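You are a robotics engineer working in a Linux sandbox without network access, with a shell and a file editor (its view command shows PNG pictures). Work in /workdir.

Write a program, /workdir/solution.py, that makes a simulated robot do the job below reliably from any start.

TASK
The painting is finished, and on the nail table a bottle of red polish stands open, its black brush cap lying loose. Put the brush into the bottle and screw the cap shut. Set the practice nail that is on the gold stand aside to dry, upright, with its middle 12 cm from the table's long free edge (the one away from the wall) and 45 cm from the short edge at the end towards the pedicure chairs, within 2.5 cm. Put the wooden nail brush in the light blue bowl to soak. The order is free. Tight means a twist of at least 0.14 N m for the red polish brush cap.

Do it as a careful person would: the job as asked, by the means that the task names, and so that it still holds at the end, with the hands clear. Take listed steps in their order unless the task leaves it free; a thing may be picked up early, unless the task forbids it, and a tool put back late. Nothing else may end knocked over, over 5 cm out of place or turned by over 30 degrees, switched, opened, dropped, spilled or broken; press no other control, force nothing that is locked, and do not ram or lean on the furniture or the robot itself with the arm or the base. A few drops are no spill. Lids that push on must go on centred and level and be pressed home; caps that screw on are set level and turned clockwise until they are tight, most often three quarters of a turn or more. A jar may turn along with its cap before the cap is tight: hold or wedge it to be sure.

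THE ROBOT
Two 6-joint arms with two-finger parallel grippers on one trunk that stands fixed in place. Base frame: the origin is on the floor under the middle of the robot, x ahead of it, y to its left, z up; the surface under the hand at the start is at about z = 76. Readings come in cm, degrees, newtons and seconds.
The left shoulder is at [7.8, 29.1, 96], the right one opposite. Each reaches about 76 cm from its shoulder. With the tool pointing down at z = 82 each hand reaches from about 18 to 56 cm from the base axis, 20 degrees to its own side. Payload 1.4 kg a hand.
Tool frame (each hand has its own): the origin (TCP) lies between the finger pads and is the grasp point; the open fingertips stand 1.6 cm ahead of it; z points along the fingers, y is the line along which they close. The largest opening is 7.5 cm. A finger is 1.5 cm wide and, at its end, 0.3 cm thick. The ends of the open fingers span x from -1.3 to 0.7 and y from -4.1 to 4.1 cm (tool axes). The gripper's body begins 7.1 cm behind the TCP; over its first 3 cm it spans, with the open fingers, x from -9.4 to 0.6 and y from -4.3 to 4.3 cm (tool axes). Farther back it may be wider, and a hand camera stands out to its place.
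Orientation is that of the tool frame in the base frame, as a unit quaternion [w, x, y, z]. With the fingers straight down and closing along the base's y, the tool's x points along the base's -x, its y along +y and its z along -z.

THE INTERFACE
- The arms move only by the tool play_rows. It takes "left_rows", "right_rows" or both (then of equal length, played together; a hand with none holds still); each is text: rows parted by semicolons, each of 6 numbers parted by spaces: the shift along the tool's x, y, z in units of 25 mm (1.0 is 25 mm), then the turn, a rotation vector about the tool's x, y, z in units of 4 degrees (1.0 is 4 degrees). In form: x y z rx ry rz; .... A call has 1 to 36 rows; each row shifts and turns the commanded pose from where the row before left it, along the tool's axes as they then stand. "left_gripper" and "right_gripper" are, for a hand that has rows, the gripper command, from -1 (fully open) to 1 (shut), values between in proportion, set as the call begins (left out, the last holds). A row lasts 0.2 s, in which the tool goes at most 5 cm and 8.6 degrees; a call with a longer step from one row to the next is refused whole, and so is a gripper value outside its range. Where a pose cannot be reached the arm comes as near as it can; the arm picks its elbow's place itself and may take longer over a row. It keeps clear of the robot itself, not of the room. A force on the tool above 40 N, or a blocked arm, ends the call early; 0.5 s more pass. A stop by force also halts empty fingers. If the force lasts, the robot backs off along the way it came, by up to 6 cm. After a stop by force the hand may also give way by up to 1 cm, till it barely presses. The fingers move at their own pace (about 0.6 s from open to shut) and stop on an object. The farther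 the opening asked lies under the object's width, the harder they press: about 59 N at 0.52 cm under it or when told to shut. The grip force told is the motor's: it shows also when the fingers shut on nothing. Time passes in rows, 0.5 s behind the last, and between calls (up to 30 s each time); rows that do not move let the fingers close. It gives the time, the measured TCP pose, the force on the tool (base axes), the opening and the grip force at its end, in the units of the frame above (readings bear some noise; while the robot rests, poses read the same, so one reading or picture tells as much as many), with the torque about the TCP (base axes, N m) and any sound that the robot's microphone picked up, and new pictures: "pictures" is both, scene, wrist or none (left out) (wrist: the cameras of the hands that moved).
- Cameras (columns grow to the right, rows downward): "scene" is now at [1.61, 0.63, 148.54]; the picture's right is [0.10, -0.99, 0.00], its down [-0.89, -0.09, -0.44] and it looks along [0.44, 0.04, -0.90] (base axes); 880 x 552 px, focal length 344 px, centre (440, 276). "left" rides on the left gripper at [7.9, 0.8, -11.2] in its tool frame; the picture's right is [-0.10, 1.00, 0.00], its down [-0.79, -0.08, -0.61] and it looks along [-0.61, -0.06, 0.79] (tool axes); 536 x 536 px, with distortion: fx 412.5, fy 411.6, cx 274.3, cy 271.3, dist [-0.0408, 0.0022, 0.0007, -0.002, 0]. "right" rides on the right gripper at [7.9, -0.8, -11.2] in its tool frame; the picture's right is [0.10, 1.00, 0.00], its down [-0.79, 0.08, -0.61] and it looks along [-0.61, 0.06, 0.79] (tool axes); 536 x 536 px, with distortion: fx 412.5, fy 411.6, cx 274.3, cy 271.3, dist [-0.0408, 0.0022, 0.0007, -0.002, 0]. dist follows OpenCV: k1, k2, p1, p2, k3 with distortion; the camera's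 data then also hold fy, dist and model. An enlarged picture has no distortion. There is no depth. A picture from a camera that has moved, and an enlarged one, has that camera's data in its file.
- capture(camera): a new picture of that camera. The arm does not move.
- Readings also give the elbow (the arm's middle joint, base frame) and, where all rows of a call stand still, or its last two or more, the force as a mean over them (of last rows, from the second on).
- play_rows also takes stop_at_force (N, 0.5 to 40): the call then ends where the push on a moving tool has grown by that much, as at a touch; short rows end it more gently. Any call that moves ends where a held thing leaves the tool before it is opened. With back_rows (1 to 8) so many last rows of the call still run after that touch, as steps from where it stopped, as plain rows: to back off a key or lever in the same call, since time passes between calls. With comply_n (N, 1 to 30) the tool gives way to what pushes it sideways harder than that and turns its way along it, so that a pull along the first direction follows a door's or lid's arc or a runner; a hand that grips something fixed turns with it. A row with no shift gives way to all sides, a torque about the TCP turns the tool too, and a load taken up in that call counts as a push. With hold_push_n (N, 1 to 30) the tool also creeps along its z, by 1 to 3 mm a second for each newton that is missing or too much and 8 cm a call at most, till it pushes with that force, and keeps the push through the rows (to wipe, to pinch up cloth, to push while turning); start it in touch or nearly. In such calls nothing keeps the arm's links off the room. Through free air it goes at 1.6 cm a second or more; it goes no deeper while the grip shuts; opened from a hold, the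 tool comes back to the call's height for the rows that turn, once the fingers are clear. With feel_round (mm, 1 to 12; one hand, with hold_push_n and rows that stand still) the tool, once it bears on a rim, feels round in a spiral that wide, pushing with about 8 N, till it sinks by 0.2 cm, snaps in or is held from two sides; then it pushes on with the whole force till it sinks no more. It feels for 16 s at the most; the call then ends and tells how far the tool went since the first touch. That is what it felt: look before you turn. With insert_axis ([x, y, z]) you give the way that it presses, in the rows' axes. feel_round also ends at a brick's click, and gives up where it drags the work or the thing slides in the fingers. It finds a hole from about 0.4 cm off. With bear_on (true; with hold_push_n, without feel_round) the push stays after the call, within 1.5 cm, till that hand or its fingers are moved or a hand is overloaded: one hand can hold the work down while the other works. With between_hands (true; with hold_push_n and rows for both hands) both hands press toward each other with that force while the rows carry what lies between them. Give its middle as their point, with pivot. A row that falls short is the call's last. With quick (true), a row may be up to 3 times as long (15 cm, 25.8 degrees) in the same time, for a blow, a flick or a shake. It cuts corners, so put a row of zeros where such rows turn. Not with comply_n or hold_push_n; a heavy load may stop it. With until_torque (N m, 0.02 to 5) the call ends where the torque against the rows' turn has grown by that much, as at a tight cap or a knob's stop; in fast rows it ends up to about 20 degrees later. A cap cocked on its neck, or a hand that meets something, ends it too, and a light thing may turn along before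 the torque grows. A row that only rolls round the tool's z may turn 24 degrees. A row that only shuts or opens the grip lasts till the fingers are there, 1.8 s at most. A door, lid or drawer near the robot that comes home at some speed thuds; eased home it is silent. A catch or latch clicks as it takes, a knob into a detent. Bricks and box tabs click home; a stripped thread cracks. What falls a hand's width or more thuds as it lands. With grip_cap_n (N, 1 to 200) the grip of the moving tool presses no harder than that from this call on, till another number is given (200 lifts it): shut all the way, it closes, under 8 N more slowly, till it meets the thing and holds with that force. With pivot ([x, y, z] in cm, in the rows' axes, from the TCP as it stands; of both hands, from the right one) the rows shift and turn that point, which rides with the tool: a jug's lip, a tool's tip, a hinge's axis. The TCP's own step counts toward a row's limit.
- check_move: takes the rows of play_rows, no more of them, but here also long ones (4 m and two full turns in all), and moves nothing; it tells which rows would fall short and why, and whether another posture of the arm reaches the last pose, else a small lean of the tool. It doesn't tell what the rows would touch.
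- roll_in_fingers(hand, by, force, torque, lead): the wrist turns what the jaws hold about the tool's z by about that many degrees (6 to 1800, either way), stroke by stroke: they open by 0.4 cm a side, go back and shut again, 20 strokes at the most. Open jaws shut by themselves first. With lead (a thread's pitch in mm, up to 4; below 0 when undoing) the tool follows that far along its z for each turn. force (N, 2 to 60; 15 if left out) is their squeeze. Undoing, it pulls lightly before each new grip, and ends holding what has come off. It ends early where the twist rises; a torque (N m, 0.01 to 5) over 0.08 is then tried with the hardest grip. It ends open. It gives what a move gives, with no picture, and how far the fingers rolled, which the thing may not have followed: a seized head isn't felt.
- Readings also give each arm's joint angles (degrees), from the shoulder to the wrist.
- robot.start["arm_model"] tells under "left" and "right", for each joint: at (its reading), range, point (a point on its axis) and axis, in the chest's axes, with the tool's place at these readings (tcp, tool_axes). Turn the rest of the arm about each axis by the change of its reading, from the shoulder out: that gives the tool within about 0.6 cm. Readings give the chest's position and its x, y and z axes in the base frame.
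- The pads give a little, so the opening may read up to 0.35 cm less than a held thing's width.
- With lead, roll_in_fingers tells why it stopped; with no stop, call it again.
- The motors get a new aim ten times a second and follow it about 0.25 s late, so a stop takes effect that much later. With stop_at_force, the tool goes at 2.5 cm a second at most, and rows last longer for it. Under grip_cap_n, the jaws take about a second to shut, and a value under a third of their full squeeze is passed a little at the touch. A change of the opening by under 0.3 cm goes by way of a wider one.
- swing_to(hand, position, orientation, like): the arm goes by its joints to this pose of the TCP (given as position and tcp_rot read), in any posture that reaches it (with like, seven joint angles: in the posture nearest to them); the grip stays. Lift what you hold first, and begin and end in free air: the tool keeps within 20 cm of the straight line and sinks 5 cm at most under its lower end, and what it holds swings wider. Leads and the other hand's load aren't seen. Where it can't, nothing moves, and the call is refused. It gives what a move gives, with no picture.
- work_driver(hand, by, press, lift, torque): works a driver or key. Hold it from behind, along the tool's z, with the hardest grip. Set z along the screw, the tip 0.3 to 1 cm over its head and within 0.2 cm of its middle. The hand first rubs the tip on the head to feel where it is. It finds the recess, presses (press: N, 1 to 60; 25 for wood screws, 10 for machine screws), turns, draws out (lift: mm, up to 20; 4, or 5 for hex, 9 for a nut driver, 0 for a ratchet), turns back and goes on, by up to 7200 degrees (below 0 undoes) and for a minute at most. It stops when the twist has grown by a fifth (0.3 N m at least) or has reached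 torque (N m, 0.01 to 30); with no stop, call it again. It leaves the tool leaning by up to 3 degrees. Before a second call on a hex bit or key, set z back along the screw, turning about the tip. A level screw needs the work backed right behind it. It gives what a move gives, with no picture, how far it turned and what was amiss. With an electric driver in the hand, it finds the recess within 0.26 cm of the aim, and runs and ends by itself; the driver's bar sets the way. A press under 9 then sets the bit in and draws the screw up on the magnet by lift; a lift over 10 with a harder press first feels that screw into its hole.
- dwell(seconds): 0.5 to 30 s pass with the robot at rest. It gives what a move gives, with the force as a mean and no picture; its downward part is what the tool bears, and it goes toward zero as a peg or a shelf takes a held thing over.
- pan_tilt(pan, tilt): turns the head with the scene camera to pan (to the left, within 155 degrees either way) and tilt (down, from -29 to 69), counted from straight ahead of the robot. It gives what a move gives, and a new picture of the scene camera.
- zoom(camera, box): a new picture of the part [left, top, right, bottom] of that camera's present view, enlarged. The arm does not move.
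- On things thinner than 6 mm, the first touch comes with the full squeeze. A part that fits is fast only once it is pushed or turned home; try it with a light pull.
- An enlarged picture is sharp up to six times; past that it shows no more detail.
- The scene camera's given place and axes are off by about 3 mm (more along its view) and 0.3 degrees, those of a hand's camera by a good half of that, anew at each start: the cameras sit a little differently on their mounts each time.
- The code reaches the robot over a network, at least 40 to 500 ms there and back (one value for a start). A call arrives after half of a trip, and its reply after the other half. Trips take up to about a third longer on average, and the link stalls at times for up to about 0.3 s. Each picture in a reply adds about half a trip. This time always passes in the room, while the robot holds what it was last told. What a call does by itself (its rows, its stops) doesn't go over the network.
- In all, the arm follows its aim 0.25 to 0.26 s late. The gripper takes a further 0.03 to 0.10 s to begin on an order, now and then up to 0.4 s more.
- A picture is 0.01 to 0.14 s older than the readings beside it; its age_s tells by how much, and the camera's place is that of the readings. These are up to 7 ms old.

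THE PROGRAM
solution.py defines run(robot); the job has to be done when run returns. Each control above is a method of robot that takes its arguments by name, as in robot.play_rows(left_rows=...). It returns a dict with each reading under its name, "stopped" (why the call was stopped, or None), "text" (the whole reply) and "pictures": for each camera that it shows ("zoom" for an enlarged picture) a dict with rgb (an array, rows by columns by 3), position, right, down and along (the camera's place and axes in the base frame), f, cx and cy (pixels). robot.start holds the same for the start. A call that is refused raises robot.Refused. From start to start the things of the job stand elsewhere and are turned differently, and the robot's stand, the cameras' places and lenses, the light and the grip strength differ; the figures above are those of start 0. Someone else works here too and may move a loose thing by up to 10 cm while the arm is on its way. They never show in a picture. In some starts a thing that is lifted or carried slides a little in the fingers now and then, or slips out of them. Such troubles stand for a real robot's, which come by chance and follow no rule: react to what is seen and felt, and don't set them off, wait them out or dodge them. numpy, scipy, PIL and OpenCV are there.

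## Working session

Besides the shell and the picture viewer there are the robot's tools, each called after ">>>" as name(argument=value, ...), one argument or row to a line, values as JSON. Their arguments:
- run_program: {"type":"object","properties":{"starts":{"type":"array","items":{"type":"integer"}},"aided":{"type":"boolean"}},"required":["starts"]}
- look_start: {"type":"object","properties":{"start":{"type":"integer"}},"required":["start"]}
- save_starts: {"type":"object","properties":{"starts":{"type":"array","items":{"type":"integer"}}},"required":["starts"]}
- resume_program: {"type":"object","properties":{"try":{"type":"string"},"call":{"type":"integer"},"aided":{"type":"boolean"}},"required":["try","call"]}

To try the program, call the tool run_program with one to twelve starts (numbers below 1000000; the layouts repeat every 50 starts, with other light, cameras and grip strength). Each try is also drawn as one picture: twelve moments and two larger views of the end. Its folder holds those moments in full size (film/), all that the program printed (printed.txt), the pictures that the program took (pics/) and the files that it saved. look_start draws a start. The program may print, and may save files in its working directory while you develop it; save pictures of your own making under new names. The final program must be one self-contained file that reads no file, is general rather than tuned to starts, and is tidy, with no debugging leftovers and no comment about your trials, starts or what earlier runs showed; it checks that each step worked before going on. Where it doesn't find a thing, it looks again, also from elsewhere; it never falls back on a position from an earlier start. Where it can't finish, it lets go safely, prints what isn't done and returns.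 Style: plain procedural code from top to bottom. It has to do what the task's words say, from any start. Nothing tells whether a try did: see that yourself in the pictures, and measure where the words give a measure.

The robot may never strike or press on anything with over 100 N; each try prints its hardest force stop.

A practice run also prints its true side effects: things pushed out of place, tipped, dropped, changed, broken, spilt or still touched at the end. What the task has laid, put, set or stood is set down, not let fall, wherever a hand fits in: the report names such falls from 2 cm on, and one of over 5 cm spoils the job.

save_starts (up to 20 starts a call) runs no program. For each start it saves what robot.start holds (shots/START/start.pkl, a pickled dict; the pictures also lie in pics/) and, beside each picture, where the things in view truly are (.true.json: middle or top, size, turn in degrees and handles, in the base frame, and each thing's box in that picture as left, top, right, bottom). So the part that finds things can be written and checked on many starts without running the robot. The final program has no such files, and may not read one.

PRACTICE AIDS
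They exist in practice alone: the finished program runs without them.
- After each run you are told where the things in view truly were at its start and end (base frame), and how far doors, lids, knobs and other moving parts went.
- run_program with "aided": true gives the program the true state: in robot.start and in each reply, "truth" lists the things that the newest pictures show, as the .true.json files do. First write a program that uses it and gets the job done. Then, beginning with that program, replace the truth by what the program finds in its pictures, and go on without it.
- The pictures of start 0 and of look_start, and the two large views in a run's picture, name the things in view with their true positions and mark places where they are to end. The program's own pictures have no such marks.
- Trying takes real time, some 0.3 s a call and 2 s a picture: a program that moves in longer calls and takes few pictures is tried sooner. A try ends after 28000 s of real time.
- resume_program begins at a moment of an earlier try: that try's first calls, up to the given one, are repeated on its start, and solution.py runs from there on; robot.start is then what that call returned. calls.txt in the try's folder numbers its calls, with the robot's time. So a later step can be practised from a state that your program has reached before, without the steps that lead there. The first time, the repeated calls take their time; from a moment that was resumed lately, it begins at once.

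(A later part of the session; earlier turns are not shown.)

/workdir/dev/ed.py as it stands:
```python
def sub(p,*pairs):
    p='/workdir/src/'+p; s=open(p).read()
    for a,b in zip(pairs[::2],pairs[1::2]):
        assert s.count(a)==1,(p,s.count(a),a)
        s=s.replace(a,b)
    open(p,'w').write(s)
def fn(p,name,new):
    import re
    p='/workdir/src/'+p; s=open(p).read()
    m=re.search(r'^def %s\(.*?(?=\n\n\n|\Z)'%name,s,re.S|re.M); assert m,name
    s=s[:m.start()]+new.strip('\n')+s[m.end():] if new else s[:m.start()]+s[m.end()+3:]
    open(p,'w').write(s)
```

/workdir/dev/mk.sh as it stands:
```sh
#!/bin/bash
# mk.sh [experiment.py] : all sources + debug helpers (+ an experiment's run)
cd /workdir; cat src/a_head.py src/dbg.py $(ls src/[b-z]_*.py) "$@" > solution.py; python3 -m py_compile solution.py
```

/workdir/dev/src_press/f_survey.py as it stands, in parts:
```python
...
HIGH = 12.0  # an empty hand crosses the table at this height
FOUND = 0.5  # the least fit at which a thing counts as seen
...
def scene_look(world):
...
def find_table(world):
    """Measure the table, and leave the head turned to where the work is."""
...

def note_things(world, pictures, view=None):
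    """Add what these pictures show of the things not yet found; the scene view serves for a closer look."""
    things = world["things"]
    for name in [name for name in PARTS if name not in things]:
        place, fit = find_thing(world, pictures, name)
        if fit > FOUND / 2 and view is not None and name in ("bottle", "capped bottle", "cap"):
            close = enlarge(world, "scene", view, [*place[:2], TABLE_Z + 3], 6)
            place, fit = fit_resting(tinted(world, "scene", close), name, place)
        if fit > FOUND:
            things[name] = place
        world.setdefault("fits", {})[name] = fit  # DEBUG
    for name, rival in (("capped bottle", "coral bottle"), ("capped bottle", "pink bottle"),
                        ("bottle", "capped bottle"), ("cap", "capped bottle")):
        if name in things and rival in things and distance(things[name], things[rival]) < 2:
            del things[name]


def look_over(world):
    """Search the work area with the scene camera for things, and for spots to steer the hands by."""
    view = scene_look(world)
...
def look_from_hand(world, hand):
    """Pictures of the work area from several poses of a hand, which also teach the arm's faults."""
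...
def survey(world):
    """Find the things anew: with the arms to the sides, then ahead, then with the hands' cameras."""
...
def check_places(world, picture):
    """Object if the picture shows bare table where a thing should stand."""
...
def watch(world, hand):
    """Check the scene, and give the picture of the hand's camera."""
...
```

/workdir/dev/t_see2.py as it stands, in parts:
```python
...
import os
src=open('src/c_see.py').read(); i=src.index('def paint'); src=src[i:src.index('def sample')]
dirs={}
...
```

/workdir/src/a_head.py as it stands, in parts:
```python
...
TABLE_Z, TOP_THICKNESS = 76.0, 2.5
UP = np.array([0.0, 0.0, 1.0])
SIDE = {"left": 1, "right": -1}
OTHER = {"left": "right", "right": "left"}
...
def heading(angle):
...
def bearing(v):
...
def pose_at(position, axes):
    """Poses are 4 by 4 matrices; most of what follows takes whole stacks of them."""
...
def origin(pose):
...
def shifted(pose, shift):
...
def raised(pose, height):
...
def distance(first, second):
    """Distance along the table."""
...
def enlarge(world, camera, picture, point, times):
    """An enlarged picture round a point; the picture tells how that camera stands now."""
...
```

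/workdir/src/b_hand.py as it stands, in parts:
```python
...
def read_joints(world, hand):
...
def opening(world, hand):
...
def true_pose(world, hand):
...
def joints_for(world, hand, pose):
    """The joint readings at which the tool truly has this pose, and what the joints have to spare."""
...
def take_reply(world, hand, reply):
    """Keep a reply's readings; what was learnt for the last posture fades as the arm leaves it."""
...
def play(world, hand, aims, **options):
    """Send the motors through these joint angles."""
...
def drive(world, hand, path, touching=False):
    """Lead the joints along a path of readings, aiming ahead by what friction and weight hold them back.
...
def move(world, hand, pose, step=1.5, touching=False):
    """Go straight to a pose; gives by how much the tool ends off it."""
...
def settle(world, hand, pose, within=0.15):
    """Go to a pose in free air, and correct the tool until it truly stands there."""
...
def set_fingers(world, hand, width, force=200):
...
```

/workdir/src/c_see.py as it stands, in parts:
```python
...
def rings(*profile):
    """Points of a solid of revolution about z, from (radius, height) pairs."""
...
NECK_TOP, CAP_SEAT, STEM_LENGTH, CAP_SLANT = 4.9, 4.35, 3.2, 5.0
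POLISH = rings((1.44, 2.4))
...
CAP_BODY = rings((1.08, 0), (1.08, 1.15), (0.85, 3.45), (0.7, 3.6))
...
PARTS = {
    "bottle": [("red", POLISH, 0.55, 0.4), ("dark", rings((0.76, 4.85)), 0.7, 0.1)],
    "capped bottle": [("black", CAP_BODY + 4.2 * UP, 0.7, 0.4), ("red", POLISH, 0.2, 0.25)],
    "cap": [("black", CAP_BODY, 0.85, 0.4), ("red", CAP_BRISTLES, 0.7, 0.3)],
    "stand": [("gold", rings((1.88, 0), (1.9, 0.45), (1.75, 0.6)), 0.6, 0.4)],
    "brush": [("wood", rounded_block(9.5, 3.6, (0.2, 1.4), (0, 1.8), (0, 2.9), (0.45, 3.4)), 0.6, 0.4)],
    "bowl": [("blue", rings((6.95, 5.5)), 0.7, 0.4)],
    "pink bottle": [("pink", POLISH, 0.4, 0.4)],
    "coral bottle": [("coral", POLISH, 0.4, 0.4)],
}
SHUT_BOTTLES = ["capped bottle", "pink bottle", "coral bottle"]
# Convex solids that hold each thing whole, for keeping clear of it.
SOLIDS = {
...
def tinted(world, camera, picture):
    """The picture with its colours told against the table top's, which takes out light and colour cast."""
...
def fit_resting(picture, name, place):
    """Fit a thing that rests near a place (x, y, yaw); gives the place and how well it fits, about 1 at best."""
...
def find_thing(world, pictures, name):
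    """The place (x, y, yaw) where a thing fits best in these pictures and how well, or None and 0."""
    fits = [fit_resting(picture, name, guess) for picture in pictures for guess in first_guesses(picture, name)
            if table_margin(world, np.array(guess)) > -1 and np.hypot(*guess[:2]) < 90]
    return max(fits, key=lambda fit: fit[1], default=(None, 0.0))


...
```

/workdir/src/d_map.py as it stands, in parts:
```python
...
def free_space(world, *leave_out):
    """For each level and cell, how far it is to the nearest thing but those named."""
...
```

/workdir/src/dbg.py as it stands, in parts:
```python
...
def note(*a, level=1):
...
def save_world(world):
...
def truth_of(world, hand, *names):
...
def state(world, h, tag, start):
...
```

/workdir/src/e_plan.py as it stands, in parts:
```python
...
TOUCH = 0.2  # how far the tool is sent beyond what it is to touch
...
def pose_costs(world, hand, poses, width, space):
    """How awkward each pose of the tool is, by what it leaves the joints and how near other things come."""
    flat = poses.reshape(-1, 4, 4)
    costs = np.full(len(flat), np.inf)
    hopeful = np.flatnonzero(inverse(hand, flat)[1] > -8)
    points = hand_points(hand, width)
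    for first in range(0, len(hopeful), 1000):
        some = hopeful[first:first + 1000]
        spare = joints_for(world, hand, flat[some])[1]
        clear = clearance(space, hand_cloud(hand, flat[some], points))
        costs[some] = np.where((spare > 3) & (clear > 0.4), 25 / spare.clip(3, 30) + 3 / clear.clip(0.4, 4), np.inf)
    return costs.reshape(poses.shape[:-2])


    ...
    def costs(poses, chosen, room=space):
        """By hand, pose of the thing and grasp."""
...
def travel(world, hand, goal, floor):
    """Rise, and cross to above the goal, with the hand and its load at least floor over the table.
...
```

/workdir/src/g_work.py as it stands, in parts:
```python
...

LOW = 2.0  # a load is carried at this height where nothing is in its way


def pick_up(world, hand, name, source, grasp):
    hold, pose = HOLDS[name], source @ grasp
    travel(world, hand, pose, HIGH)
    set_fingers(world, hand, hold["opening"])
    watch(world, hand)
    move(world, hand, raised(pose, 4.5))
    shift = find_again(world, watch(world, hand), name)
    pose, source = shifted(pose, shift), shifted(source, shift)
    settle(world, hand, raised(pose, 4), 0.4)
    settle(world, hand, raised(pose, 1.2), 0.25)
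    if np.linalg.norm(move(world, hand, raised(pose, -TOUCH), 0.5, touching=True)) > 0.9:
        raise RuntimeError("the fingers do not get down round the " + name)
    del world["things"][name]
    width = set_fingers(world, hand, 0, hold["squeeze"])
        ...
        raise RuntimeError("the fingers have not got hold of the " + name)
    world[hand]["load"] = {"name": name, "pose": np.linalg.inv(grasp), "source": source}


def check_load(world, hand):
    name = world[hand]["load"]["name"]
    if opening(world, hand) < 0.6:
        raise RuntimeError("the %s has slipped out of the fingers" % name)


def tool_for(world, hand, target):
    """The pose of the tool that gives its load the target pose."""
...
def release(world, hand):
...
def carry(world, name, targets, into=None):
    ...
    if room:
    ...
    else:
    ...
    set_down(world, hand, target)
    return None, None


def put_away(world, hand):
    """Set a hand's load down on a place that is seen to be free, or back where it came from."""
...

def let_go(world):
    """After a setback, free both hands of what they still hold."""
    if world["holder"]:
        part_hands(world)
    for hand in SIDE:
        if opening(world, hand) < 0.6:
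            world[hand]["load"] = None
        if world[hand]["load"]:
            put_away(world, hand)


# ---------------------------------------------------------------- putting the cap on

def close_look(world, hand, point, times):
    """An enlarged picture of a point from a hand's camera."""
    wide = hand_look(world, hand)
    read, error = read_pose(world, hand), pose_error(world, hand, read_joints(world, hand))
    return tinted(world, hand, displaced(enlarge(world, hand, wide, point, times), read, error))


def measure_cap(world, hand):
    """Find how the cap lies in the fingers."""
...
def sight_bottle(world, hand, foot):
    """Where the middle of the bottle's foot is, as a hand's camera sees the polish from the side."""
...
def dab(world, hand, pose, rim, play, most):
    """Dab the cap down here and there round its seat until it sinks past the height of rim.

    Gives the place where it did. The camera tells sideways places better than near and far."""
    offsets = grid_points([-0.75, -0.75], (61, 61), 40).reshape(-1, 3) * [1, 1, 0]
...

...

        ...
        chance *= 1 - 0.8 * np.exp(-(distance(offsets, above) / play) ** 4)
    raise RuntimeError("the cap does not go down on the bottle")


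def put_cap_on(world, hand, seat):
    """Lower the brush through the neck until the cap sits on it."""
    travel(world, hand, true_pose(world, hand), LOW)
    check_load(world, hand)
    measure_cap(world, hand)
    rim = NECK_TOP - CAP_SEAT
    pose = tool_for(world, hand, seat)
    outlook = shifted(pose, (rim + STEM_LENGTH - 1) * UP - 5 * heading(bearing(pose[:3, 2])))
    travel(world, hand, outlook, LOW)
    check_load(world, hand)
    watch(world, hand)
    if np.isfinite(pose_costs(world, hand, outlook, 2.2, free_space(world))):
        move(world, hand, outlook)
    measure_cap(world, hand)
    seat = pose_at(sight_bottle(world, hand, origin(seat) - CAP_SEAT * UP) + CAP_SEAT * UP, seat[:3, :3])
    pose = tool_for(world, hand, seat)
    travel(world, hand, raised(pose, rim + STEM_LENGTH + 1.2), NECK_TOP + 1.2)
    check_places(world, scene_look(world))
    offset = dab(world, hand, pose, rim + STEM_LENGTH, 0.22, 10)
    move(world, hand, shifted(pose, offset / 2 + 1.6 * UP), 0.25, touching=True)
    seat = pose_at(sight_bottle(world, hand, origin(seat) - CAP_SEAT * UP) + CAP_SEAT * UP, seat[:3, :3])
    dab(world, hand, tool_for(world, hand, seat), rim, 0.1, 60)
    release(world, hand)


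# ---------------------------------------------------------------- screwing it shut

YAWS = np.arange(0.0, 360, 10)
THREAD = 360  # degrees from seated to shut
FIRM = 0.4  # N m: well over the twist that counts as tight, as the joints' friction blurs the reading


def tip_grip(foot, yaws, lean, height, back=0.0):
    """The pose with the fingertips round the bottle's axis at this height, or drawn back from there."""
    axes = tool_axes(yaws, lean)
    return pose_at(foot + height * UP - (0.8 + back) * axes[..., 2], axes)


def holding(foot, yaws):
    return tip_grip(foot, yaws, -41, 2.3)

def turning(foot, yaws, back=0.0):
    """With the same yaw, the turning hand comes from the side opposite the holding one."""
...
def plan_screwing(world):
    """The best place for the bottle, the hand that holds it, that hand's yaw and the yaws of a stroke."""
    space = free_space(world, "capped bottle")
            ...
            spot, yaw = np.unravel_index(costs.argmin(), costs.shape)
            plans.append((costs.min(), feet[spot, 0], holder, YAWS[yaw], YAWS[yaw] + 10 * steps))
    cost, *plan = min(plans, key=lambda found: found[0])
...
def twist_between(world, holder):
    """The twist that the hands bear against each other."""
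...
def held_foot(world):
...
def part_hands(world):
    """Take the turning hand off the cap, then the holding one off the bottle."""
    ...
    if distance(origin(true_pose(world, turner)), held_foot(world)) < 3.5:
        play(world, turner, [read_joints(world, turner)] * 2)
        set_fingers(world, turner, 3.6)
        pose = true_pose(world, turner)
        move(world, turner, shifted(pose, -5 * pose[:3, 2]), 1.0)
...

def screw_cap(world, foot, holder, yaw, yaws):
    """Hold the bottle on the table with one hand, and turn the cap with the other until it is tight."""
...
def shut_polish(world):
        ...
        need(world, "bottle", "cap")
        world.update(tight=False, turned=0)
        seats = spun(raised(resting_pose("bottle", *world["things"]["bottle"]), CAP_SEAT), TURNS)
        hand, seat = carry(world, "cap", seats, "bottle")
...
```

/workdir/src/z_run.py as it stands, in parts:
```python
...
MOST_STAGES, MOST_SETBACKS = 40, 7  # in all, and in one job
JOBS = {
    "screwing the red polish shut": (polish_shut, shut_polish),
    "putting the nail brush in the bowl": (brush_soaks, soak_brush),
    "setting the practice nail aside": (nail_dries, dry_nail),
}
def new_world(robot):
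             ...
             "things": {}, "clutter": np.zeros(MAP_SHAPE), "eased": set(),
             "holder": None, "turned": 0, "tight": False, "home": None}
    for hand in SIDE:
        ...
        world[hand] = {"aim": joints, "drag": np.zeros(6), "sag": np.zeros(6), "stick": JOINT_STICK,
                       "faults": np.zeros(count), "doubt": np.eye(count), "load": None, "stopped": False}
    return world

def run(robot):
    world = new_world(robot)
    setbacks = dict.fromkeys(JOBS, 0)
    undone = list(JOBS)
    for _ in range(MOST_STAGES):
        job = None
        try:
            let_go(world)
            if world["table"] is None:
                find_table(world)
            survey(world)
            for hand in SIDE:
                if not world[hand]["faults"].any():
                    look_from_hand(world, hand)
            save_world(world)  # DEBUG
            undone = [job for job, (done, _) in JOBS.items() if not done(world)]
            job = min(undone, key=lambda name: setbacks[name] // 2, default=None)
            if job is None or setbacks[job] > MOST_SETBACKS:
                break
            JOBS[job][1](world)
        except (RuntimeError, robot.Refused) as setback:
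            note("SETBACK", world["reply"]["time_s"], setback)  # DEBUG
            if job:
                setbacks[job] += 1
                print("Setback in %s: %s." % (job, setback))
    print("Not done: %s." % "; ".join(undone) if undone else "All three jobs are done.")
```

```bash
cd /workdir; python3 - <<'E'
exec(open('/workdir/dev/ed.py').read())
# vision state
sub('c_see.py','''    "bottle": [("red", POLISH, 0.55, 0.4), ("dark", rings((0.76, 4.85)), 0.7, 0.1)],
    "capped bottle": [("black", CAP_BODY + 4.2 * UP, 0.7, 0.4), ("red", POLISH, 0.2, 0.25)],
''','''    "pink bottle": [("pink", POLISH, 0.4, 0.4)],
    "coral bottle": [("coral", POLISH, 0.4, 0.4)],
    "capped bottle": [("black", CAP_BODY + 4.2 * UP, 0.7, 0.4), ("red", POLISH, 0.2, 0.25)],
    "bottle": [("red", POLISH, 0.55, 0.4), ("dark", rings((0.76, 4.85)), 0.7, 0.1)],
''','''0.7, 0.4)],
    "pink bottle": [("pink", POLISH, 0.4, 0.4)],
    "coral bottle": [("coral", POLISH, 0.4, 0.4)],
}''','''0.7, 0.4)],
}''','''    return max(fits, key=lambda fit: fit[1], default=(None, 0.0))''','''    taken = np.reshape([place for other, place in world["things"].items() if other in SHUT_BOTTLES], (-1, 3))
    return max([fit for fit in fits if (distance(taken, fit[0]) > 2).all()], key=lambda fit: fit[1], default=(None, 0.0))''')
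fn('f_survey.py','note_things','''
def note_things(world, pictures, view=None):
    """Add what these pictures show of the things not yet found; the scene view serves for a closer look."""
    things = world["things"]
    for name in PARTS:
        if name in things or (name == "capped bottle" and (not world["seated"] or {"bottle", "cap"} <= things.keys())) \\
                or (name in ("bottle", "cap") and "capped bottle" in things):
            continue
        place, fit = find_thing(world, pictures, name)
        if fit > FOUND / 2 and view is not None and name in ("bottle", "capped bottle", "cap"):
            close = enlarge(world, "scene", view, [*place[:2], TABLE_Z + 3], 6)
            place, fit = fit_resting(tinted(world, "scene", close), name, place)
        if fit > FOUND:
            things[name] = place
        world.setdefault("fits", {})[name] = fit  # DEBUG
    if "capped bottle" in things:
        things.pop("bottle", None)
        things.pop("cap", None)
''')
sub('e_plan.py','''    return costs.reshape(poses.shape[:-2])''','''    for mishap in world[hand]["mishaps"]:
        costs += 3 * ((abs(flat - mishap)[:, :3, :3].max((1, 2)) < 0.15) & (distance(origin(flat), origin(mishap)) < 2.5))
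    return costs.reshape(poses.shape[:-2])''','''    """How awkward each pose of the tool is, by what it leaves the joints and how near other things come."""''',
'''    """How awkward each pose of the tool is: by the joints' play, the room round it and any setback there."""''')
sub('g_work.py','''    Gives the place where it did. The camera''','''    Gives the place where it did, or None. The camera''','''    raise RuntimeError("the cap does not go down on the bottle")
''','''    return None
''')
fn('g_work.py','put_cap_on','''
def put_cap_on(world, hand, seat):
    """Lower the brush through the neck until the cap sits on it, sighting the bottle anew between tries."""
    def sighted(pose):
        return pose_at(sight_bottle(world, hand, origin(pose) - CAP_SEAT * UP) + CAP_SEAT * UP, pose[:3, :3])

    travel(world, hand, true_pose(world, hand), LOW)
    check_load(world, hand)
    measure_cap(world, hand)
    rim = NECK_TOP - CAP_SEAT
    pose = tool_for(world, hand, seat)
    outlook = shifted(pose, (rim + STEM_LENGTH - 1) * UP - 5 * heading(bearing(pose[:3, 2])))
    travel(world, hand, outlook, LOW)
    check_load(world, hand)
    watch(world, hand)
    if np.isfinite(pose_costs(world, hand, outlook, 2.2, free_space(world))):
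        move(world, hand, outlook)
    measure_cap(world, hand)
    seat = sighted(seat)
    above = raised(tool_for(world, hand, seat), rim + STEM_LENGTH + 1.2)
    travel(world, hand, above, NECK_TOP + 1.2)
    check_places(world, scene_look(world))
    for most in (3, 5, 10):
        offset = dab(world, hand, tool_for(world, hand, seat), rim + STEM_LENGTH, 0.22, most)
        if offset is not None:
            move(world, hand, shifted(tool_for(world, hand, seat), offset / 2 + 1.6 * UP), 0.25, touching=True)
            break
        move(world, hand, above)
        measure_cap(world, hand)
        seat = sighted(seat)
    else:
        raise RuntimeError("the brush does not go into the bottle")
    for most in (4, 8, 16, 40):
        seat = sighted(seat)
        if dab(world, hand, tool_for(world, hand, seat), rim, 0.1, most) is not None:
            world.update(seated=True, turned=0, tight=False)
            return release(world, hand)
        move(world, hand, raised(tool_for(world, hand, seat), 1.6), 0.25, touching=True)
    move(world, hand, above, 0.5, touching=True)
    raise RuntimeError("the cap does not go down on the neck")
''')
fn('g_work.py','stroke','''
def leave_cap(world, hand):
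    """Take the strain off the joints, then open the fingers."""
    if opening(world, hand) < 3:
        play(world, hand, [read_joints(world, hand) + world[hand]["sag"]] * 2)
        set_fingers(world, hand, 3.6)


def stroke(world, foot, first, last):
    """Grip the cap anew and turn it from one yaw to the other; tells whether the twist rose on the way."""
    holder, turner = world["holder"], OTHER[world["holder"]]
    leave_cap(world, turner)
    settle(world, turner, turning(foot, first), 0.2)
    if not 1.4 < set_fingers(world, turner, 0) < 2.5:
        raise RuntimeError("the fingers have not got hold of the cap")
    slack, step = twist_between(world, holder), 5 * np.sign(last - first)
    state(world, turner, "grip %.2f" % slack, turning(foot, first)); world["tw"] = [slack]; world.setdefault("rel0", world["rel"][0])  # DEBUG
    for yaw in np.arange(first, last, step):
        poses = turning(foot - TOUCH * UP, yaw + step * np.array([0.5, 1]))
        drive(world, turner, joints_for(world, turner, poses)[0], touching=True)
        world["turned"] -= step
        world["tw"].append(twist_between(world, holder)); world["tw"][-1] > FIRM and state(world, turner, "tw %.2f" % world["tw"][-1], turning(foot, yaw))  # DEBUG
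        if twist_between(world, holder) - max(slack, 0) > FIRM:
            note(" firm", world["turned"], np.array(world["tw"]), world["rel0"], world["rel"][0])  # DEBUG
            return True
    note(" stroke", world["turned"], np.array(world["tw"]), level=2)  # DEBUG
    return False
''')
sub('g_work.py','''        play(world, turner, [read_joints(world, turner)] * 2)
        set_fingers(world, turner, 3.6)
''','''        leave_cap(world, turner)
''','''        world.update(tight=False, turned=0)
''','''''','YAWS[yaw], YAWS[yaw] + 10 * steps))','*(YAWS[yaw] + [0, 10 * first, 10 * last])))',
"that hand's yaw and the yaws of a stroke","that hand's yaw, and a stroke's first and last")
fn('g_work.py','screw_cap','''
def screw_cap(world, foot, holder, yaw, first, last):
    """Hold the bottle on the table with one hand, and turn the cap with the other until it is tight."""
    turner = OTHER[holder]
    pick_up(world, holder, "capped bottle", pose_at(foot, np.eye(3)), holding(np.zeros(3), yaw))
    world["holder"] = holder
    ready = turning(held_foot(world), first, 5)
    travel(world, turner, ready, HIGH)
    set_fingers(world, turner, 3.6)
    watch(world, turner)
    settle(world, turner, ready, 0.4)
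    mismatch = sight_bottle(world, turner, held_foot(world)) - held_foot(world)
    for least in (EARLY, 0):
        while not stroke(world, held_foot(world) + mismatch, first, last):
            if world["turned"] > 3 * THREAD:
                world["turned"] = 0
                raise RuntimeError("the cap does not get tight")
        if world["turned"] >= least:
            break
        while world["turned"] > -30:  # it binds early, as a cocked cap does: back it off and start the thread anew
            stroke(world, held_foot(world) + mismatch, last, first)
        world["turned"] = 0
    world["tight"] = True
    part_hands(world)
''')
sub('g_work.py','THREAD = 360  # degrees from seated to shut','THREAD, EARLY = 360, 240  # degrees from seated to shut: the usual, and too few')
sub('z_run.py','"holder": None, "turned": 0,','"holder": None, "seated": False, "turned": 0,','"stopped": False}','"stopped": False,\n                       "mishaps": []}')
fn('z_run.py','run','''
def run(robot):
    world = new_world(robot)
    setbacks = dict.fromkeys([*JOBS, "looking round"], 0)
    undone = list(JOBS)
    for stage in itertools.count():
        job = "looking round"
        try:
            let_go(world)
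            if setbacks[job] > MOST_SETBACKS:
                break
            if world["table"] is None:
                find_table(world)
            survey(world)
            for hand in SIDE:
                if not world[hand]["faults"].any():
                    look_from_hand(world, hand)
            save_world(world)  # DEBUG
            undone = [name for name, (done, _) in JOBS.items() if not done(world)]
            job = min(undone, key=lambda name: setbacks[name] // 2, default=None)
            if job is None or setbacks[job] > MOST_SETBACKS or stage >= MOST_STAGES:
                break
            JOBS[job][1](world)
        except (RuntimeError, robot.Refused) as setback:
            note("SETBACK", world["reply"]["time_s"], setback)  # DEBUG
            print("Setback in %s: %s." % (job, setback))
            setbacks[job] += 1
            for hand in SIDE:
                world[hand]["mishaps"].append(true_pose(world, hand))
    note("END", truth_of(world, "scene", "bottle", "cap"))  # DEBUG
    print("Not done: %s." % "; ".join(undone) if undone else "All three jobs are done.")
''')
E
grep -n "slipped" -B8 runs/034_start28/more.txt | cut -c1-140 | grep -v part
```

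```text
770-  travel right 2.00 2.00
771-   drive right [1. -1. 1. -1. 1. 1.] [-0.2 -0.23 -0.74 0.42 0.03 0.05] [0.1 0.02 0.62 -0.4 0.1 0.17] [0.26 0.68 0.41 0.24 0.27 0.18]
772:SETBACK 468.90 the stand has slipped out of the fingers
```

```bash
cd /workdir; python3 - <<'E'
exec(open('/workdir/dev/ed.py').read())
fn('g_work.py','let_go','''
def let_go(world):
    """After a setback, free both hands of what they still hold.

    What has slipped from a low hand is on the table already, even if the fingers have caught it again."""
    if world["holder"]:
        part_hands(world)
    for hand in SIDE:
        load = world[hand]["load"]
        if load:
            slipped = "left the tool" in (world["reply"]["stopped"] or "")
            take_reply(world, hand, world["robot"].dwell(seconds=1))
            height = origin(true_pose(world, hand) @ load["pose"])[2] - origin(load["source"])[2]
            load["tries"] += 1
            if opening(world, hand) < EMPTY:
                world[hand]["load"] = None
            elif (slipped and height < LOW + 1.5) or load["tries"] > 3:
                release(world, hand)
            else:
                put_away(world, hand)
''')
sub('g_work.py','    if opening(world, hand) < 0.6:\n        raise','    if opening(world, hand) < EMPTY:\n        raise','is in its way\n','is in its way\nEMPTY = 0.6  # fingers that shut farther than this hold nothing\n','"source": source}','"source": source, "tries": 0}')
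sub('z_run.py','''        job = "looking round"
        try:
            let_go(world)
            if setbacks[job] > MOST_SETBACKS:
                break
''','''        job = "looking round"
        if setbacks[job] > MOST_SETBACKS:
            break
        try:
            let_go(world)
''')
E
cat > /tmp/e.py <<'E'

_r=run
def run(robot):
    global EARLY
    if robot.start["left_position"][0] > 29.15 and robot.start["left_position"][0] < 29.17: EARLY=400
    _r(robot)
E
dev/mk.sh /tmp/e.py
```

```text
(no output)
```

>>> run_program(
  starts=[0,53,1,5,10,24,30,39],
  aided=true,
)

```text
start 0: the program ran to its end; ended at 851 s after 610 calls; force stops 0; side effects: none; picture: runs/035_start0/film.png
truly, at the start (base frame, cm): red polish middle [37.4, 3.0, 78.4], turned -71.0 degrees; practice nail on the gold stand middle [60.5, -12.4, 77.3], turned 7.0 degrees; nail table top [65.5, -2.5, 76.0], turned 0.0 degrees; nail brush middle [57.6, 18.0, 77.7], turned 130.0 degrees; soak bowl middle [45.2, -13.1, 78.8], turned -115.0 degrees; red polish brush cap middle [44.6, -2.1, 77.1], turned 3.0 degrees; pink polish brush cap middle [60.0, 5.0, 80.2], turned -90.0 degrees; pink polish middle [60.0, 5.0, 78.4], turned -90.0 degrees; practice nail on the grey stand middle [59.7, -18.5, 77.3], turned 0.0 degrees; coral polish brush cap middle [66.0, -2.0, 80.2], turned -70.0 degrees
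truly, at the end (base frame, cm): red polish middle [37.4, 3.0, 78.4], turned -70.0 degrees; practice nail on the gold stand middle [40.0, 25.3, 77.3], turned -3.0 degrees; nail table top [65.5, -2.5, 76.0], turned 0.0 degrees; nail brush middle [45.1, -13.4, 79.3], turned 107.0 degrees; soak bowl middle [45.2, -13.1, 78.8], turned -115.0 degrees
truly, parts that move: nail lamp key slides from 0 (shut) to 2 (open) mm: -0 at the start, -0 to -0 on the way, -0 at the end
Setback in putting the nail brush in the bowl: the brush is no longer where it was.
All three jobs are done.

start 53: the program ran to its end; ended at 612 s after 467 calls; force stops 0; side effects: none; picture: runs/035_start53/film.png
truly, at the start (base frame, cm): red polish middle [64.9, 0.7, 78.4], turned -19.0 degrees; practice nail on the gold stand middle [61.5, -23.1, 77.3], turned 98.0 degrees; nail table top [70.5, -12.5, 76.0], turned 0.0 degrees; nail brush middle [68.1, 12.7, 77.7], turned -91.0 degrees; soak bowl middle [47.7, -38.1, 78.8], turned 21.0 degrees; red polish brush cap middle [50.3, -15.1, 77.1], turned 0.0 degrees; pink polish brush cap middle [65.0, -5.0, 80.2], turned -90.0 degrees; pink polish middle [65.0, -5.0, 78.4], turned -90.0 degrees; practice nail on the grey stand middle [64.7, -28.5, 77.3], turned 0.0 degrees
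truly, at the end (base frame, cm): red polish middle [65.0, 0.4, 78.4], turned -37.0 degrees; practice nail on the gold stand middle [45.1, 15.4, 77.3], turned 166.0 degrees; nail table top [70.5, -12.5, 76.0], turned 0.0 degrees; nail brush middle [47.5, -38.1, 79.4], turned -180.0 degrees; soak bowl middle [47.7, -38.1, 78.8], turned 21.0 degrees
truly, parts that move: nail lamp key slides from 0 (shut) to 2 (open) mm: -0 at the start, -0 to -0 on the way, -0 at the end
All three jobs are done.

start 1: the program ran to its end; ended at 557 s after 429 calls; force stops 0; side effects: none; picture: runs/035_start1/film.png
truly, at the start (base frame, cm): red polish middle [62.4, 10.9, 78.4], turned -159.0 degrees; practice nail on the gold stand middle [58.3, -10.1, 77.3], turned 89.0 degrees; nail table top [70.5, -7.5, 76.0], turned 0.0 degrees; nail brush middle [69.9, 18.5, 77.7], turned -20.0 degrees; soak bowl middle [51.5, -28.6, 78.8], turned 16.0 degrees; red polish brush cap middle [50.3, -10.1, 77.1], turned 0.0 degrees; pink polish brush cap middle [65.0, 0.0, 80.2], turned -90.0 degrees
truly, at the end (base frame, cm): red polish middle [62.9, 11.3, 78.4], turned -158.0 degrees; practice nail on the gold stand middle [45.0, 20.2, 77.3], turned 138.0 degrees; nail table top [70.5, -7.5, 76.0], turned 0.0 degrees; nail brush middle [51.4, -28.6, 79.4], turned -136.0 degrees; soak bowl middle [51.5, -28.6, 78.8], turned 16.0 degrees
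truly, parts that move: nail lamp key slides from 0 (shut) to 2 (open) mm: -0 at the start, -0 to -0 on the way, -0 at the end
All three jobs are done.

start 5: the program ran to its end; ended at 543 s after 365 calls; force stops 0; side effects: none; picture: runs/035_start5/film.png
truly, at the start (base frame, cm): red polish middle [54.9, 0.3, 78.4], turned 145.0 degrees; practice nail on the gold stand middle [52.3, -15.5, 77.3], turned -108.0 degrees; nail table top [70.5, -7.5, 76.0], turned 0.0 degrees; nail brush middle [65.8, 21.5, 77.7], turned 166.0 degrees; soak bowl middle [39.7, -22.6, 78.8], turned -80.0 degrees; red polish brush cap middle [50.3, -10.1, 77.1], turned 0.0 degrees; pink polish brush cap middle [65.0, 0.0, 80.2], turned -90.0 degrees
truly, at the end (base frame, cm): red polish middle [55.2, -0.2, 78.4], turned 166.0 degrees; practice nail on the gold stand middle [45.3, 19.5, 77.3], turned -26.0 degrees; nail table top [70.5, -7.5, 76.0], turned 0.0 degrees; nail brush middle [39.6, -22.6, 79.4], turned 136.0 degrees; soak bowl middle [39.7, -22.6, 78.8], turned -80.0 degrees
truly, parts that move: nail lamp key slides from 0 (shut) to 2 (open) mm: -0 at the start, -0 to -0 on the way, -0 at the end
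All three jobs are done.

start 10: the program ran to its end; ended at 594 s after 377 calls; force stops 0; side effects: none; picture: runs/035_start10/film.png
truly, at the start (base frame, cm): red polish middle [38.2, 6.8, 78.4], turned -157.0 degrees; practice nail on the gold stand middle [46.5, -6.1, 77.3], turned 38.0 degrees; nail table top [60.5, -2.5, 76.0], turned 0.0 degrees; nail brush middle [64.4, 9.3, 77.7], turned 14.0 degrees; soak bowl middle [32.0, -15.6, 78.8], turned 127.0 degrees; red polish brush cap middle [40.3, -5.1, 77.1], turned 0.0 degrees; pink polish brush cap middle [55.0, 5.0, 80.2], turned -90.0 degrees; pink polish middle [55.0, 5.0, 78.4], turned -90.0 degrees; practice nail on the grey stand middle [54.7, -18.5, 77.3], turned 0.0 degrees; coral polish brush cap middle [61.0, -2.0, 80.2], turned -70.0 degrees; practice nail on the black stand middle [55.9, -26.0, 77.3], turned 0.0 degrees; coral polish middle [61.0, -2.0, 78.4], turned -70.0 degrees
truly, at the end (base frame, cm): red polish middle [38.3, 6.6, 78.4], turned -177.0 degrees; practice nail on the gold stand middle [35.1, 24.8, 77.3], turned 101.0 degrees; nail table top [60.5, -2.5, 76.0], turned 0.0 degrees; nail brush middle [31.9, -15.9, 79.3], turned -118.0 degrees; soak bowl middle [32.0, -15.6, 78.8], turned 127.0 degrees
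truly, parts that move: nail lamp key slides from 0 (shut) to 2 (open) mm: -0 at the start, -0 to -0 on the way, -0 at the end; sanitiser spray trigger turns from 0 (shut) to 20 (open) degrees: -0 at the start, -0 to -0 on the way, -0 at the end
All three jobs are done.

start 24: the program ran to its end; ended at 333 s after 285 calls; force stops 0; side effects: none; picture: runs/035_start24/film.png
truly, at the start (base frame, cm): red polish middle [58.7, 18.3, 78.4], turned -118.0 degrees; practice nail on the gold stand middle [59.9, -5.8, 77.3], turned -40.0 degrees; nail table top [70.5, -7.5, 76.0], turned 0.0 degrees; nail brush middle [66.7, 12.9, 77.7], turned 109.0 degrees; soak bowl middle [47.4, -23.0, 78.8], turned 46.0 degrees; red polish brush cap middle [50.3, -10.1, 77.1], turned 0.0 degrees; pink polish brush cap middle [65.0, 0.0, 80.2], turned -90.0 degrees
truly, at the end (base frame, cm): red polish middle [56.6, 18.4, 78.4], turned -105.0 degrees; practice nail on the gold stand middle [45.0, 20.0, 77.3], turned -11.0 degrees; nail table top [70.5, -7.5, 76.0], turned 0.0 degrees; nail brush middle [47.3, -23.0, 79.4], turned -2.0 degrees; soak bowl middle [47.4, -23.0, 78.8], turned 46.0 degrees
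truly, parts that move: nail lamp key slides from 0 (shut) to 2 (open) mm: -0 at the start, -0 to -0 on the way, -0 at the end
Setback in screwing the red polish shut: neither hand can get at the cap.
Setback in screwing the red polish shut: neither hand can get at the cap.
Setback in screwing the red polish shut: neither hand can get at the cap.
Setback in screwing the red polish shut: neither hand can get at the cap.
Setback in screwing the red polish shut: neither hand can get at the cap.
Setback in screwing the red polish shut: neither hand can get at the cap.
Setback in screwing the red polish shut: neither hand can get at the cap.
Setback in screwing the red polish shut: neither hand can get at the cap.
Not done: screwing the red polish shut.

start 30: the program ran to its end; ended at 486 s after 350 calls; force stops 0; side effects: none; picture: runs/035_start30/film.png
truly, at the start (base frame, cm): red polish middle [35.4, 16.3, 78.4], turned -131.0 degrees; practice nail on the gold stand middle [63.5, -0.6, 77.3], turned 69.0 degrees; nail table top [65.8, 12.7, 76.0], turned 45.0 degrees; nail brush middle [50.4, 28.3, 77.7], turned -105.0 degrees; soak bowl middle [58.8, -24.5, 78.8], turned 44.0 degrees; pink polish brush cap middle [56.6, 14.1, 80.2], turned -45.0 degrees; red polish brush cap middle [53.3, -3.4, 77.1], turned 45.0 degrees; nail lamp key middle [53.7, 39.6, 85.9], slid to -0.0 (shut 0.0, open 0.2); pink polish middle [56.6, 14.1, 78.4], turned -45.0 degrees; coral polish brush cap middle [65.8, 13.4, 80.2], turned -25.0 degrees; nail lamp middle [56.6, 42.4, 80.8], turned 45.0 degrees; yellow hand towel middle [28.7, 54.4, 76.3], its own corners [[28.3, 32.9, 76.3], [48.7, 52.5, 76.3], [29.5, 73.9, 76.3], [9.1, 54.3, 76.3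]], 100% lying open; coral polish middle [65.8, 13.4, 78.4], turned -25.0 degrees
truly, at the end (base frame, cm): red polish middle [35.2, 16.1, 78.4], turned -129.0 degrees; practice nail on the gold stand middle [28.6, 13.9, 77.3], turned 108.0 degrees; nail table top [65.8, 12.7, 76.0], turned 45.0 degrees; nail brush middle [58.8, -24.4, 79.4], turned -171.0 degrees; soak bowl middle [58.8, -24.5, 78.8], turned 44.0 degrees
truly, parts that move: nail lamp key slides from 0 (shut) to 2 (open) mm: -0 at the start, -0 to -0 on the way, -0 at the end; massage lotion pump slides from 0 (shut) to 13 (open) mm: -0 at the start, -0 to -0 on the way, -0 at the end; dial turns from 0 (shut) to 355 (open) degrees: 0 at the start, 0 to 0 on the way, 0 at the end
Setback in putting the nail brush in the bowl: the brush is no longer where it was.
All three jobs are done.

start 39: the program ran to its end; ended at 791 s after 450 calls; force stops 0; side effects: none; picture: runs/035_start39/film.png
truly, at the start (base frame, cm): red polish middle [57.2, 8.5, 78.4], turned -136.0 degrees; practice nail on the gold stand middle [56.1, -17.1, 77.3], turned 66.0 degrees; nail table top [60.5, -7.5, 76.0], turned 0.0 degrees; nail brush middle [42.7, 18.6, 77.7], turned 103.0 degrees; soak bowl middle [34.2, -21.4, 78.8], turned -124.0 degrees; red polish brush cap middle [40.3, -10.1, 77.1], turned 0.0 degrees; pink polish brush cap middle [55.0, 0.0, 80.2], turned -90.0 degrees; practice nail on the grey stand middle [54.7, -23.5, 77.3], turned 0.0 degrees; pink polish middle [55.0, 0.0, 78.4], turned -90.0 degrees; coral polish brush cap middle [61.0, -7.0, 80.2], turned -70.0 degrees; coral polish middle [61.0, -7.0, 78.4], turned -70.0 degrees; practice nail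 on the green stand middle [65.0, -20.0, 77.3], turned 0.0 degrees
truly, at the end (base frame, cm): red polish middle [58.1, 9.2, 78.4], turned -140.0 degrees; practice nail on the gold stand middle [35.0, 19.2, 77.3], turned 56.0 degrees; nail table top [60.5, -7.5, 76.0], turned 0.0 degrees; nail brush middle [34.1, -21.4, 79.4], turned 123.0 degrees; soak bowl middle [34.2, -21.4, 78.8], turned -124.0 degrees
truly, parts that move: nail lamp key slides from 0 (shut) to 2 (open) mm: -0 at the start, -0 to -0 on the way, -0 at the end
All three jobs are done.
```

```bash
cd /workdir; cat > dev/sm.sh <<'E'
#!/bin/bash
cd /workdir; for d in runs/$1*; do echo "== ${d#runs/} dabs $(grep -c '  dab' $d/more.txt) sights $(grep -c ' sight' $d/more.txt) stages $(grep -c '^survey' $d/more.txt) free twist max $(grep '^ stroke' $d/more.txt | awk '$2<325' | sed 's/.*\[//; s/\]//' | tr ' ' '\n' | sort -g | tail -1)"; grep -E "SETBACK|firm|END|room|${2:-XXX}" $d/log.txt | cut -c1-150; done
E
chmod +x dev/sm.sh; dev/sm.sh 035
```

```text
== 035_start0 dabs 2 sights 3 stages 7 free twist max 0.13
 firm 370.00 [0.05 0.24 0.52] 79.00 78.00
 firm 385.00 [0. 0.18 0.17 0.3 0.28 0.62] 79.00 90.00
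SETBACK 743.60 the brush is no longer where it was
END [(37.4, 3.0, 78.4, -70.0, 0), None]
== 035_start1 dabs 8 sights 4 stages 9 free twist max 0.1
 firm 365.00 [0.03 0.5] -148.00 -148.00
END [(62.9, 11.3, 78.4, -158.0, 0), None]
== 035_start10 dabs 5 sights 3 stages 8 free twist max 0.12
 firm 385.00 [0. 0.29 0.36 0.21 0.27 0.68] -105.00 -104.00
END [(38.3, 6.6, 78.4, -177.0, 0), None]
== 035_start24 dabs 8 sights 3 stages 14 free twist max 
SETBACK 195.40 neither hand can get at the cap
SETBACK 195.40 neither hand can get at the cap
SETBACK 318.60 neither hand can get at the cap
SETBACK 318.60 neither hand can get at the cap
SETBACK 318.60 neither hand can get at the cap
SETBACK 318.60 neither hand can get at the cap
SETBACK 318.60 neither hand can get at the cap
SETBACK 318.60 neither hand can get at the cap
END [(56.6, 18.4, 78.4, -105.0, 0), None]
== 035_start30 dabs 2 sights 3 stages 8 free twist max 0.11
 firm 360.00 [-0.02 0.1 0.06 0.06 0.01 0.07 0.05 0.12 0.17 0.2 0.29 0.23 0.6] -95.00 -95.00
SETBACK 353.60 the brush is no longer where it was
END [(35.2, 16.1, 78.4, -129.0, 0), None]
== 035_start39 dabs 5 sights 5 stages 10 free twist max 0.1
 firm 375.00 [-0.05 0.23 0.33 0.48] -131.00 -131.00
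END [(58.1, 9.2, 78.4, -140.0, 0), None]
== 035_start5 dabs 2 sights 3 stages 8 free twist max 0.1
 firm 385.00 [-0.07 0.24 0.29 0.13 0.11 0.63] -85.00 -85.00
END [(55.2, -0.2, 78.4, 166.0, 0), None]
== 035_start53 dabs 18 sights 6 stages 8 free twist max 0.1
 firm 390.00 [0.03 0.24 0.34 0.28 -0.1 0.31 0.54] 101.00 100.00
END [(65.0, 0.4, 78.4, -37.0, 0), None]
```

```bash
cd /workdir; grep -Ev "drive|move|part|look|bare" runs/035_start24/more.txt | head -28 | cut -c1-170; grep "part capped" runs/035_start24/more.txt | head -8;  ls runs/035_start24/pics/*zoom.png | tail -4
```

```text
  travel left 14.00 24.26
  travel right 14.00 24.26
survey | pink bottle [65. 0.4] 1.37 | coral bottle [71.1 -6.6] 1.56 | bottle [59. 18.6] 0.82 | cap [50.7 -9.6] 1.08 | stand [60.4 -5.5] 1.12 | brush [67.1 13.3] 1.22 | bo
  travel left 14.00 24.31
  travel left 14.00 15.81
  travel left 14.00 15.26
  travel left 14.00 15.40
  travel left 14.00 24.26
  travel right 14.00 24.22
  travel right 14.00 15.57
  travel right 14.00 15.62
  travel right 14.00 15.40
  travel right 14.00 24.26
plan cap inf 8.48 [3.21 1.98] [1.58 5.08]
 relay right [0. 15. 0. 0.] [45. 0. 77.19] 3.89
  travel right 12.00 24.38
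  again cap [0.07 -0.08 1.12] 0.96 7
 grip cap 2.05 [0.02 0.02 0.07]
  travel right 2.00 2.00
 down [0.02 0.04 0.19]
  travel right 14.00 24.26
survey | cap [45. 0.2] 1.18 missing []
 direct cap left [180. -33. 0. 0.] 3.80
  travel left 12.00 24.34
  again cap [0.08 0. 0.62] 1.08 8
 grip cap 2.03 [-0.09 0.08 0.28]
  travel left 2.00 2.00
 in hand [-0.17 0.01 0.15 -0.06 -2.55 0.08] [0.55 0.94] tilt 93.21 [(44.3, 0.0, 78.7, -57.0, 96)]
    part capped bottle black [71.24 -6.72 -4.31] 0.55 0.81
    part capped bottle red [71.24 -6.72 -4.31] 0.05 0.07
    part capped bottle black [56.2 13.82 -3.] 0.19 0.64
    part capped bottle red [56.2 13.82 -3.] 0.00 0.00
    part capped bottle black [77.2 26.47 1.5] 0.33 0.42
    part capped bottle red [77.2 26.47 1.5] 0.00 0.00
    part capped bottle black [71.22 -6.71 -9.24] 0.56 0.80
    part capped bottle red [71.22 -6.71 -9.24] 0.06 0.06
runs/035_start24/pics/306_zoom.png
runs/035_start24/pics/307_zoom.png
runs/035_start24/pics/308_zoom.png
runs/035_start24/pics/309_zoom.png
```

```bash
cd /workdir; grep -Ev "drive|move|part|look|bare|travel" runs/035_start24/more.txt | sed -n 12,26p | cut -c1-170; grep -n zoom runs/035_start24/calls.txt | sed -n 18,34p | tr '\n' ' '; python3 dev/mont.py /tmp/b.png 2 0.6 runs/035_start24/pics/30[89]_zoom.png
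```

```text
 in hand [-0.1 0.14 0.07 0.09 -0.19 -0.35] [0.58 0.89] tilt 0.61 [(54.9, 21.4, 83.3, 37.0, 3)]
 sight [0.06 0.01 0.06] [0.86]
  dab 0 [0. 0.] [0.09 -0.09 4.24] [0.57 -0.1 3.65] true depth 0.41 side 0.45 z 84.3 tilts 2 2
  dab 1 [-0.15 0.12] [-0.05 0.19 3.98] [0.12 0.17 3.68] true depth 0.03 side 0.28 z 84.3 tilts 2 0
  dab 2 [-0.28 0.15] [-0.33 0.13 4.06] [-0.12 0.05 3.67] true depth -0.20 side 0.09 z 84.3 tilts 2 0
 in hand [0. -0.03 0.06 -0.06 -0.7 0.13] [0.59 0.83] tilt 0.56 [(58.5, 18.6, 85.0, 37.0, 4)]
 sight [0.01 0. 0.] [0.31]
  dab 0 [0. 0.] [0.16 -0.06 4.31] [0.34 -0.02 3.45] true depth 0.17 side 0.27 z 84.3 tilts 3 0
 sight [0.12 0.07 0.05] [0.34]
  dab 0 [0. 0.] [0.89 -0.19 2.24] [1.12 -0.08 1.16] true depth 1.34 side 1.20 z 81.6 tilts 2 0
  dab 1 [0. 0.] [0.04 -0.01 1.98] [0.33 0.11 1.47] true depth 1.28 side 1.28 z 82.2 tilts 2 0
  dab 2 [-0.1 0.07] [-0.17 0.21 1.87] [-0.03 0.13 1.41] true depth 1.22 side 1.36 z 82.1 tilts 2 0
  dab 3 [-0.1 0.05] [-0.31 0.08 1.64] [-0.39 0.02 0.43] true depth 1.30 side 1.42 z 81.1 tilts 3 0
survey | bottle [56.9 18.7] 0.97 | cap [60.9 16.1] 1.18 missing []
plan cap inf inf [inf inf] [1.58 2.52]
116:116 153.3 s zoom 140:140 195.6 s zoom 141:141 195.7 s zoom 142:142 195.8 s zoom 143:143 196.0 s zoom 144:144 196.6 s zoom 145:145 196.7 s zoom 147:147 197.8 s zoom 148:148 198.0 s zoom 149:149 198.1 s zoom 150:150 198.2 s zoom 151:151 198.8 s zoom 152:152 199.0 s zoom 154:154 200.0 s zoom 155:155 200.1 s zoom 156:156 200.3 s zoom 157:157 200.4 s zoom 
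```

View /tmp/b.png

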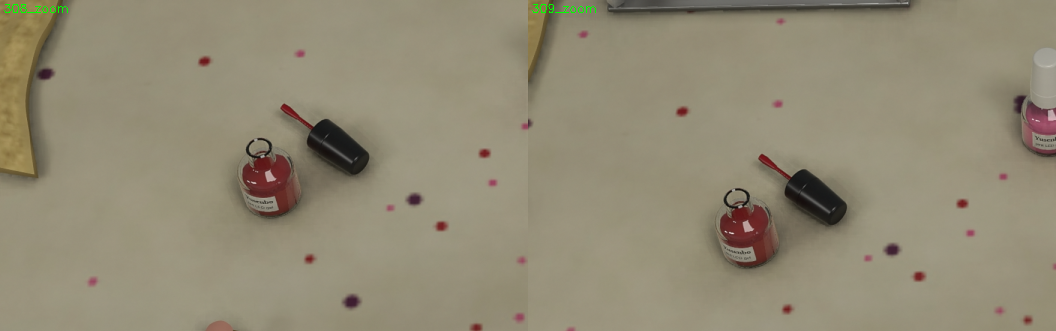

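```bash
cd /workdir; for d in runs/03[345]*; do echo "${d#runs/} $(grep ' sight' $d/more.txt | sed 's/ sight//' | tr -d '\n') | $(grep -B14 ' sight' $d/more.txt | grep -E 'move|sight' | grep -B1 sight | grep move | sed -n 2p | sed 's/.*\] \[/[/')"; done | cut -c1-200
```

```text
033_start11  [0.03 -0.01 0.01] [0.66] [0.11 0.03 0.18] [0.48] [-0.01 0.02 0.05] [0.5] | [0.06 0.23 0.11]
033_start2  [0.07 -0.02 -0.02] [0.73] [-0.03 -0.07 -0.1] [0.83] [-0.25 0.07 0.21] [0.53] | [0.08 0.08 0.1]
033_start21  [0.03 0.02 0.03] [0.67] [-0.02 -0.08 0.02] [0.61] [0.17 0.2 0.12] [0.62] | [0.07 0.03 -0.03]
033_start28  [0.05 0.03 0.] [0.62] [-0.01 -0.03 0.01] [0.58] [-0.16 -0.14 0.12] [0.59] | [-0.05 -0.01 -0.21]
034_start19  [0.01 -0.04 0.03] [0.58] [0. 0.03 -0.08] [0.7] [-0.02 -0.16 0.12] [0.58] | [-0.05 0.06 0.05]
034_start20  [0.08 0.05 0.02] [0.64] [0.1 -0.02 0.06] [0.62] [0.14 0.31 -0.31] [0.28] | [-0.16 -0.08 -0.28]
034_start28  [0.02 0.01 0.02] [0.58] [0.02 -0.07 -0.08] [0.61] [-0.03 -0.17 0.14] [0.73] | [-0.09 -0.07 -0.]
034_start3  [-0.07 0.04 -0.13] [0.67] [0.01 -0.12 0.05] [0.72] [-0.02 0.13 0.26] [0.56] | [-0.22 -0.15 -0.67]
034_start33  [0. 0. 0.] [0.] [0.01 0.02 0.01] [0.55] [0.04 0.08 -0.01] [0.39] | [-0.1 0. 0.28]
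034_start34  [0.03 0.06 0.02] [0.89] [-0.02 0.04 -0.04] [0.8] [0.08 0.08 0.14] [0.67] | [-0.11 -0.01 -0.06]
034_start36  [0.02 -0. 0.05] [0.81] [0. -0.01 -0.04] [0.84] [0.04 0.01 0.1] [0.52] | [-0.02 0.05 0.02]
034_start9  [0.02 0.02 0.03] [0.5] [0.03 0.03 -0.01] [0.48] [0.01 -0.19 0.28] [0.42] | [0.05 0.21 0.2]
035_start0  [0. -0.15 0.18] [0.89] [-0.07 0.03 -0.03] [0.77] [-0.05 0.04 -0.17] [0.39] | [-0.21 0.08 -0.06]
035_start1  [0.02 0. 0.03] [0.75] [0.04 -0.06 0.16] [0.27] [0. 0.03 0.04] [0.75] [-0.48 0.06 0.44] [0.38] | [0.01 0.14 -0.13]
035_start10  [0. 0. 0.] [0.] [-0.01 0.13 -0.02] [0.59] [0.04 0.03 -0.01] [0.55] | [0.02 0.08 0.2]
035_start24  [0.06 0.01 0.06] [0.86] [0.01 0. 0.] [0.31] [0.12 0.07 0.05] [0.34] | [-0.17 0.09 -0.34]
035_start30  [-0.01 0.06 0.03] [0.66] [0.01 0.01 -0.02] [0.78] [0.26 0.12 -0.03] [0.7] | [-0.03 0.08 0.11]
035_start39  [0.01 0.22 -0.16] [0.55] [0.13 0.16 0.21] [0.47] [0.08 0.08 -0.08] [0.61] [0.04 -0.03 -0.04] [0.7] [-0.19 -0.1 0.05] [0.58] | [0.03 0.06 0.59]
035_start5  [0.09 0.05 -0.01] [0.84] [0.07 0.01 -0.04] [0.61] [0.08 0.11 0.1] [0.7] | [0.18 0.05 0.24]
035_start53  [-0.03 -0.25 -0.21] [0.72] [0.03 -0.09 0.07] [0.12] [0.01 -0.05 0.] [0.22] [-0.02 -0.14 -0.19] [0.66] [0.05 -0.04 0.06] [0.58] [-0.24 -0.06 -0.01] [0.78] | [-0.04 -0.19 -0.44]
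```

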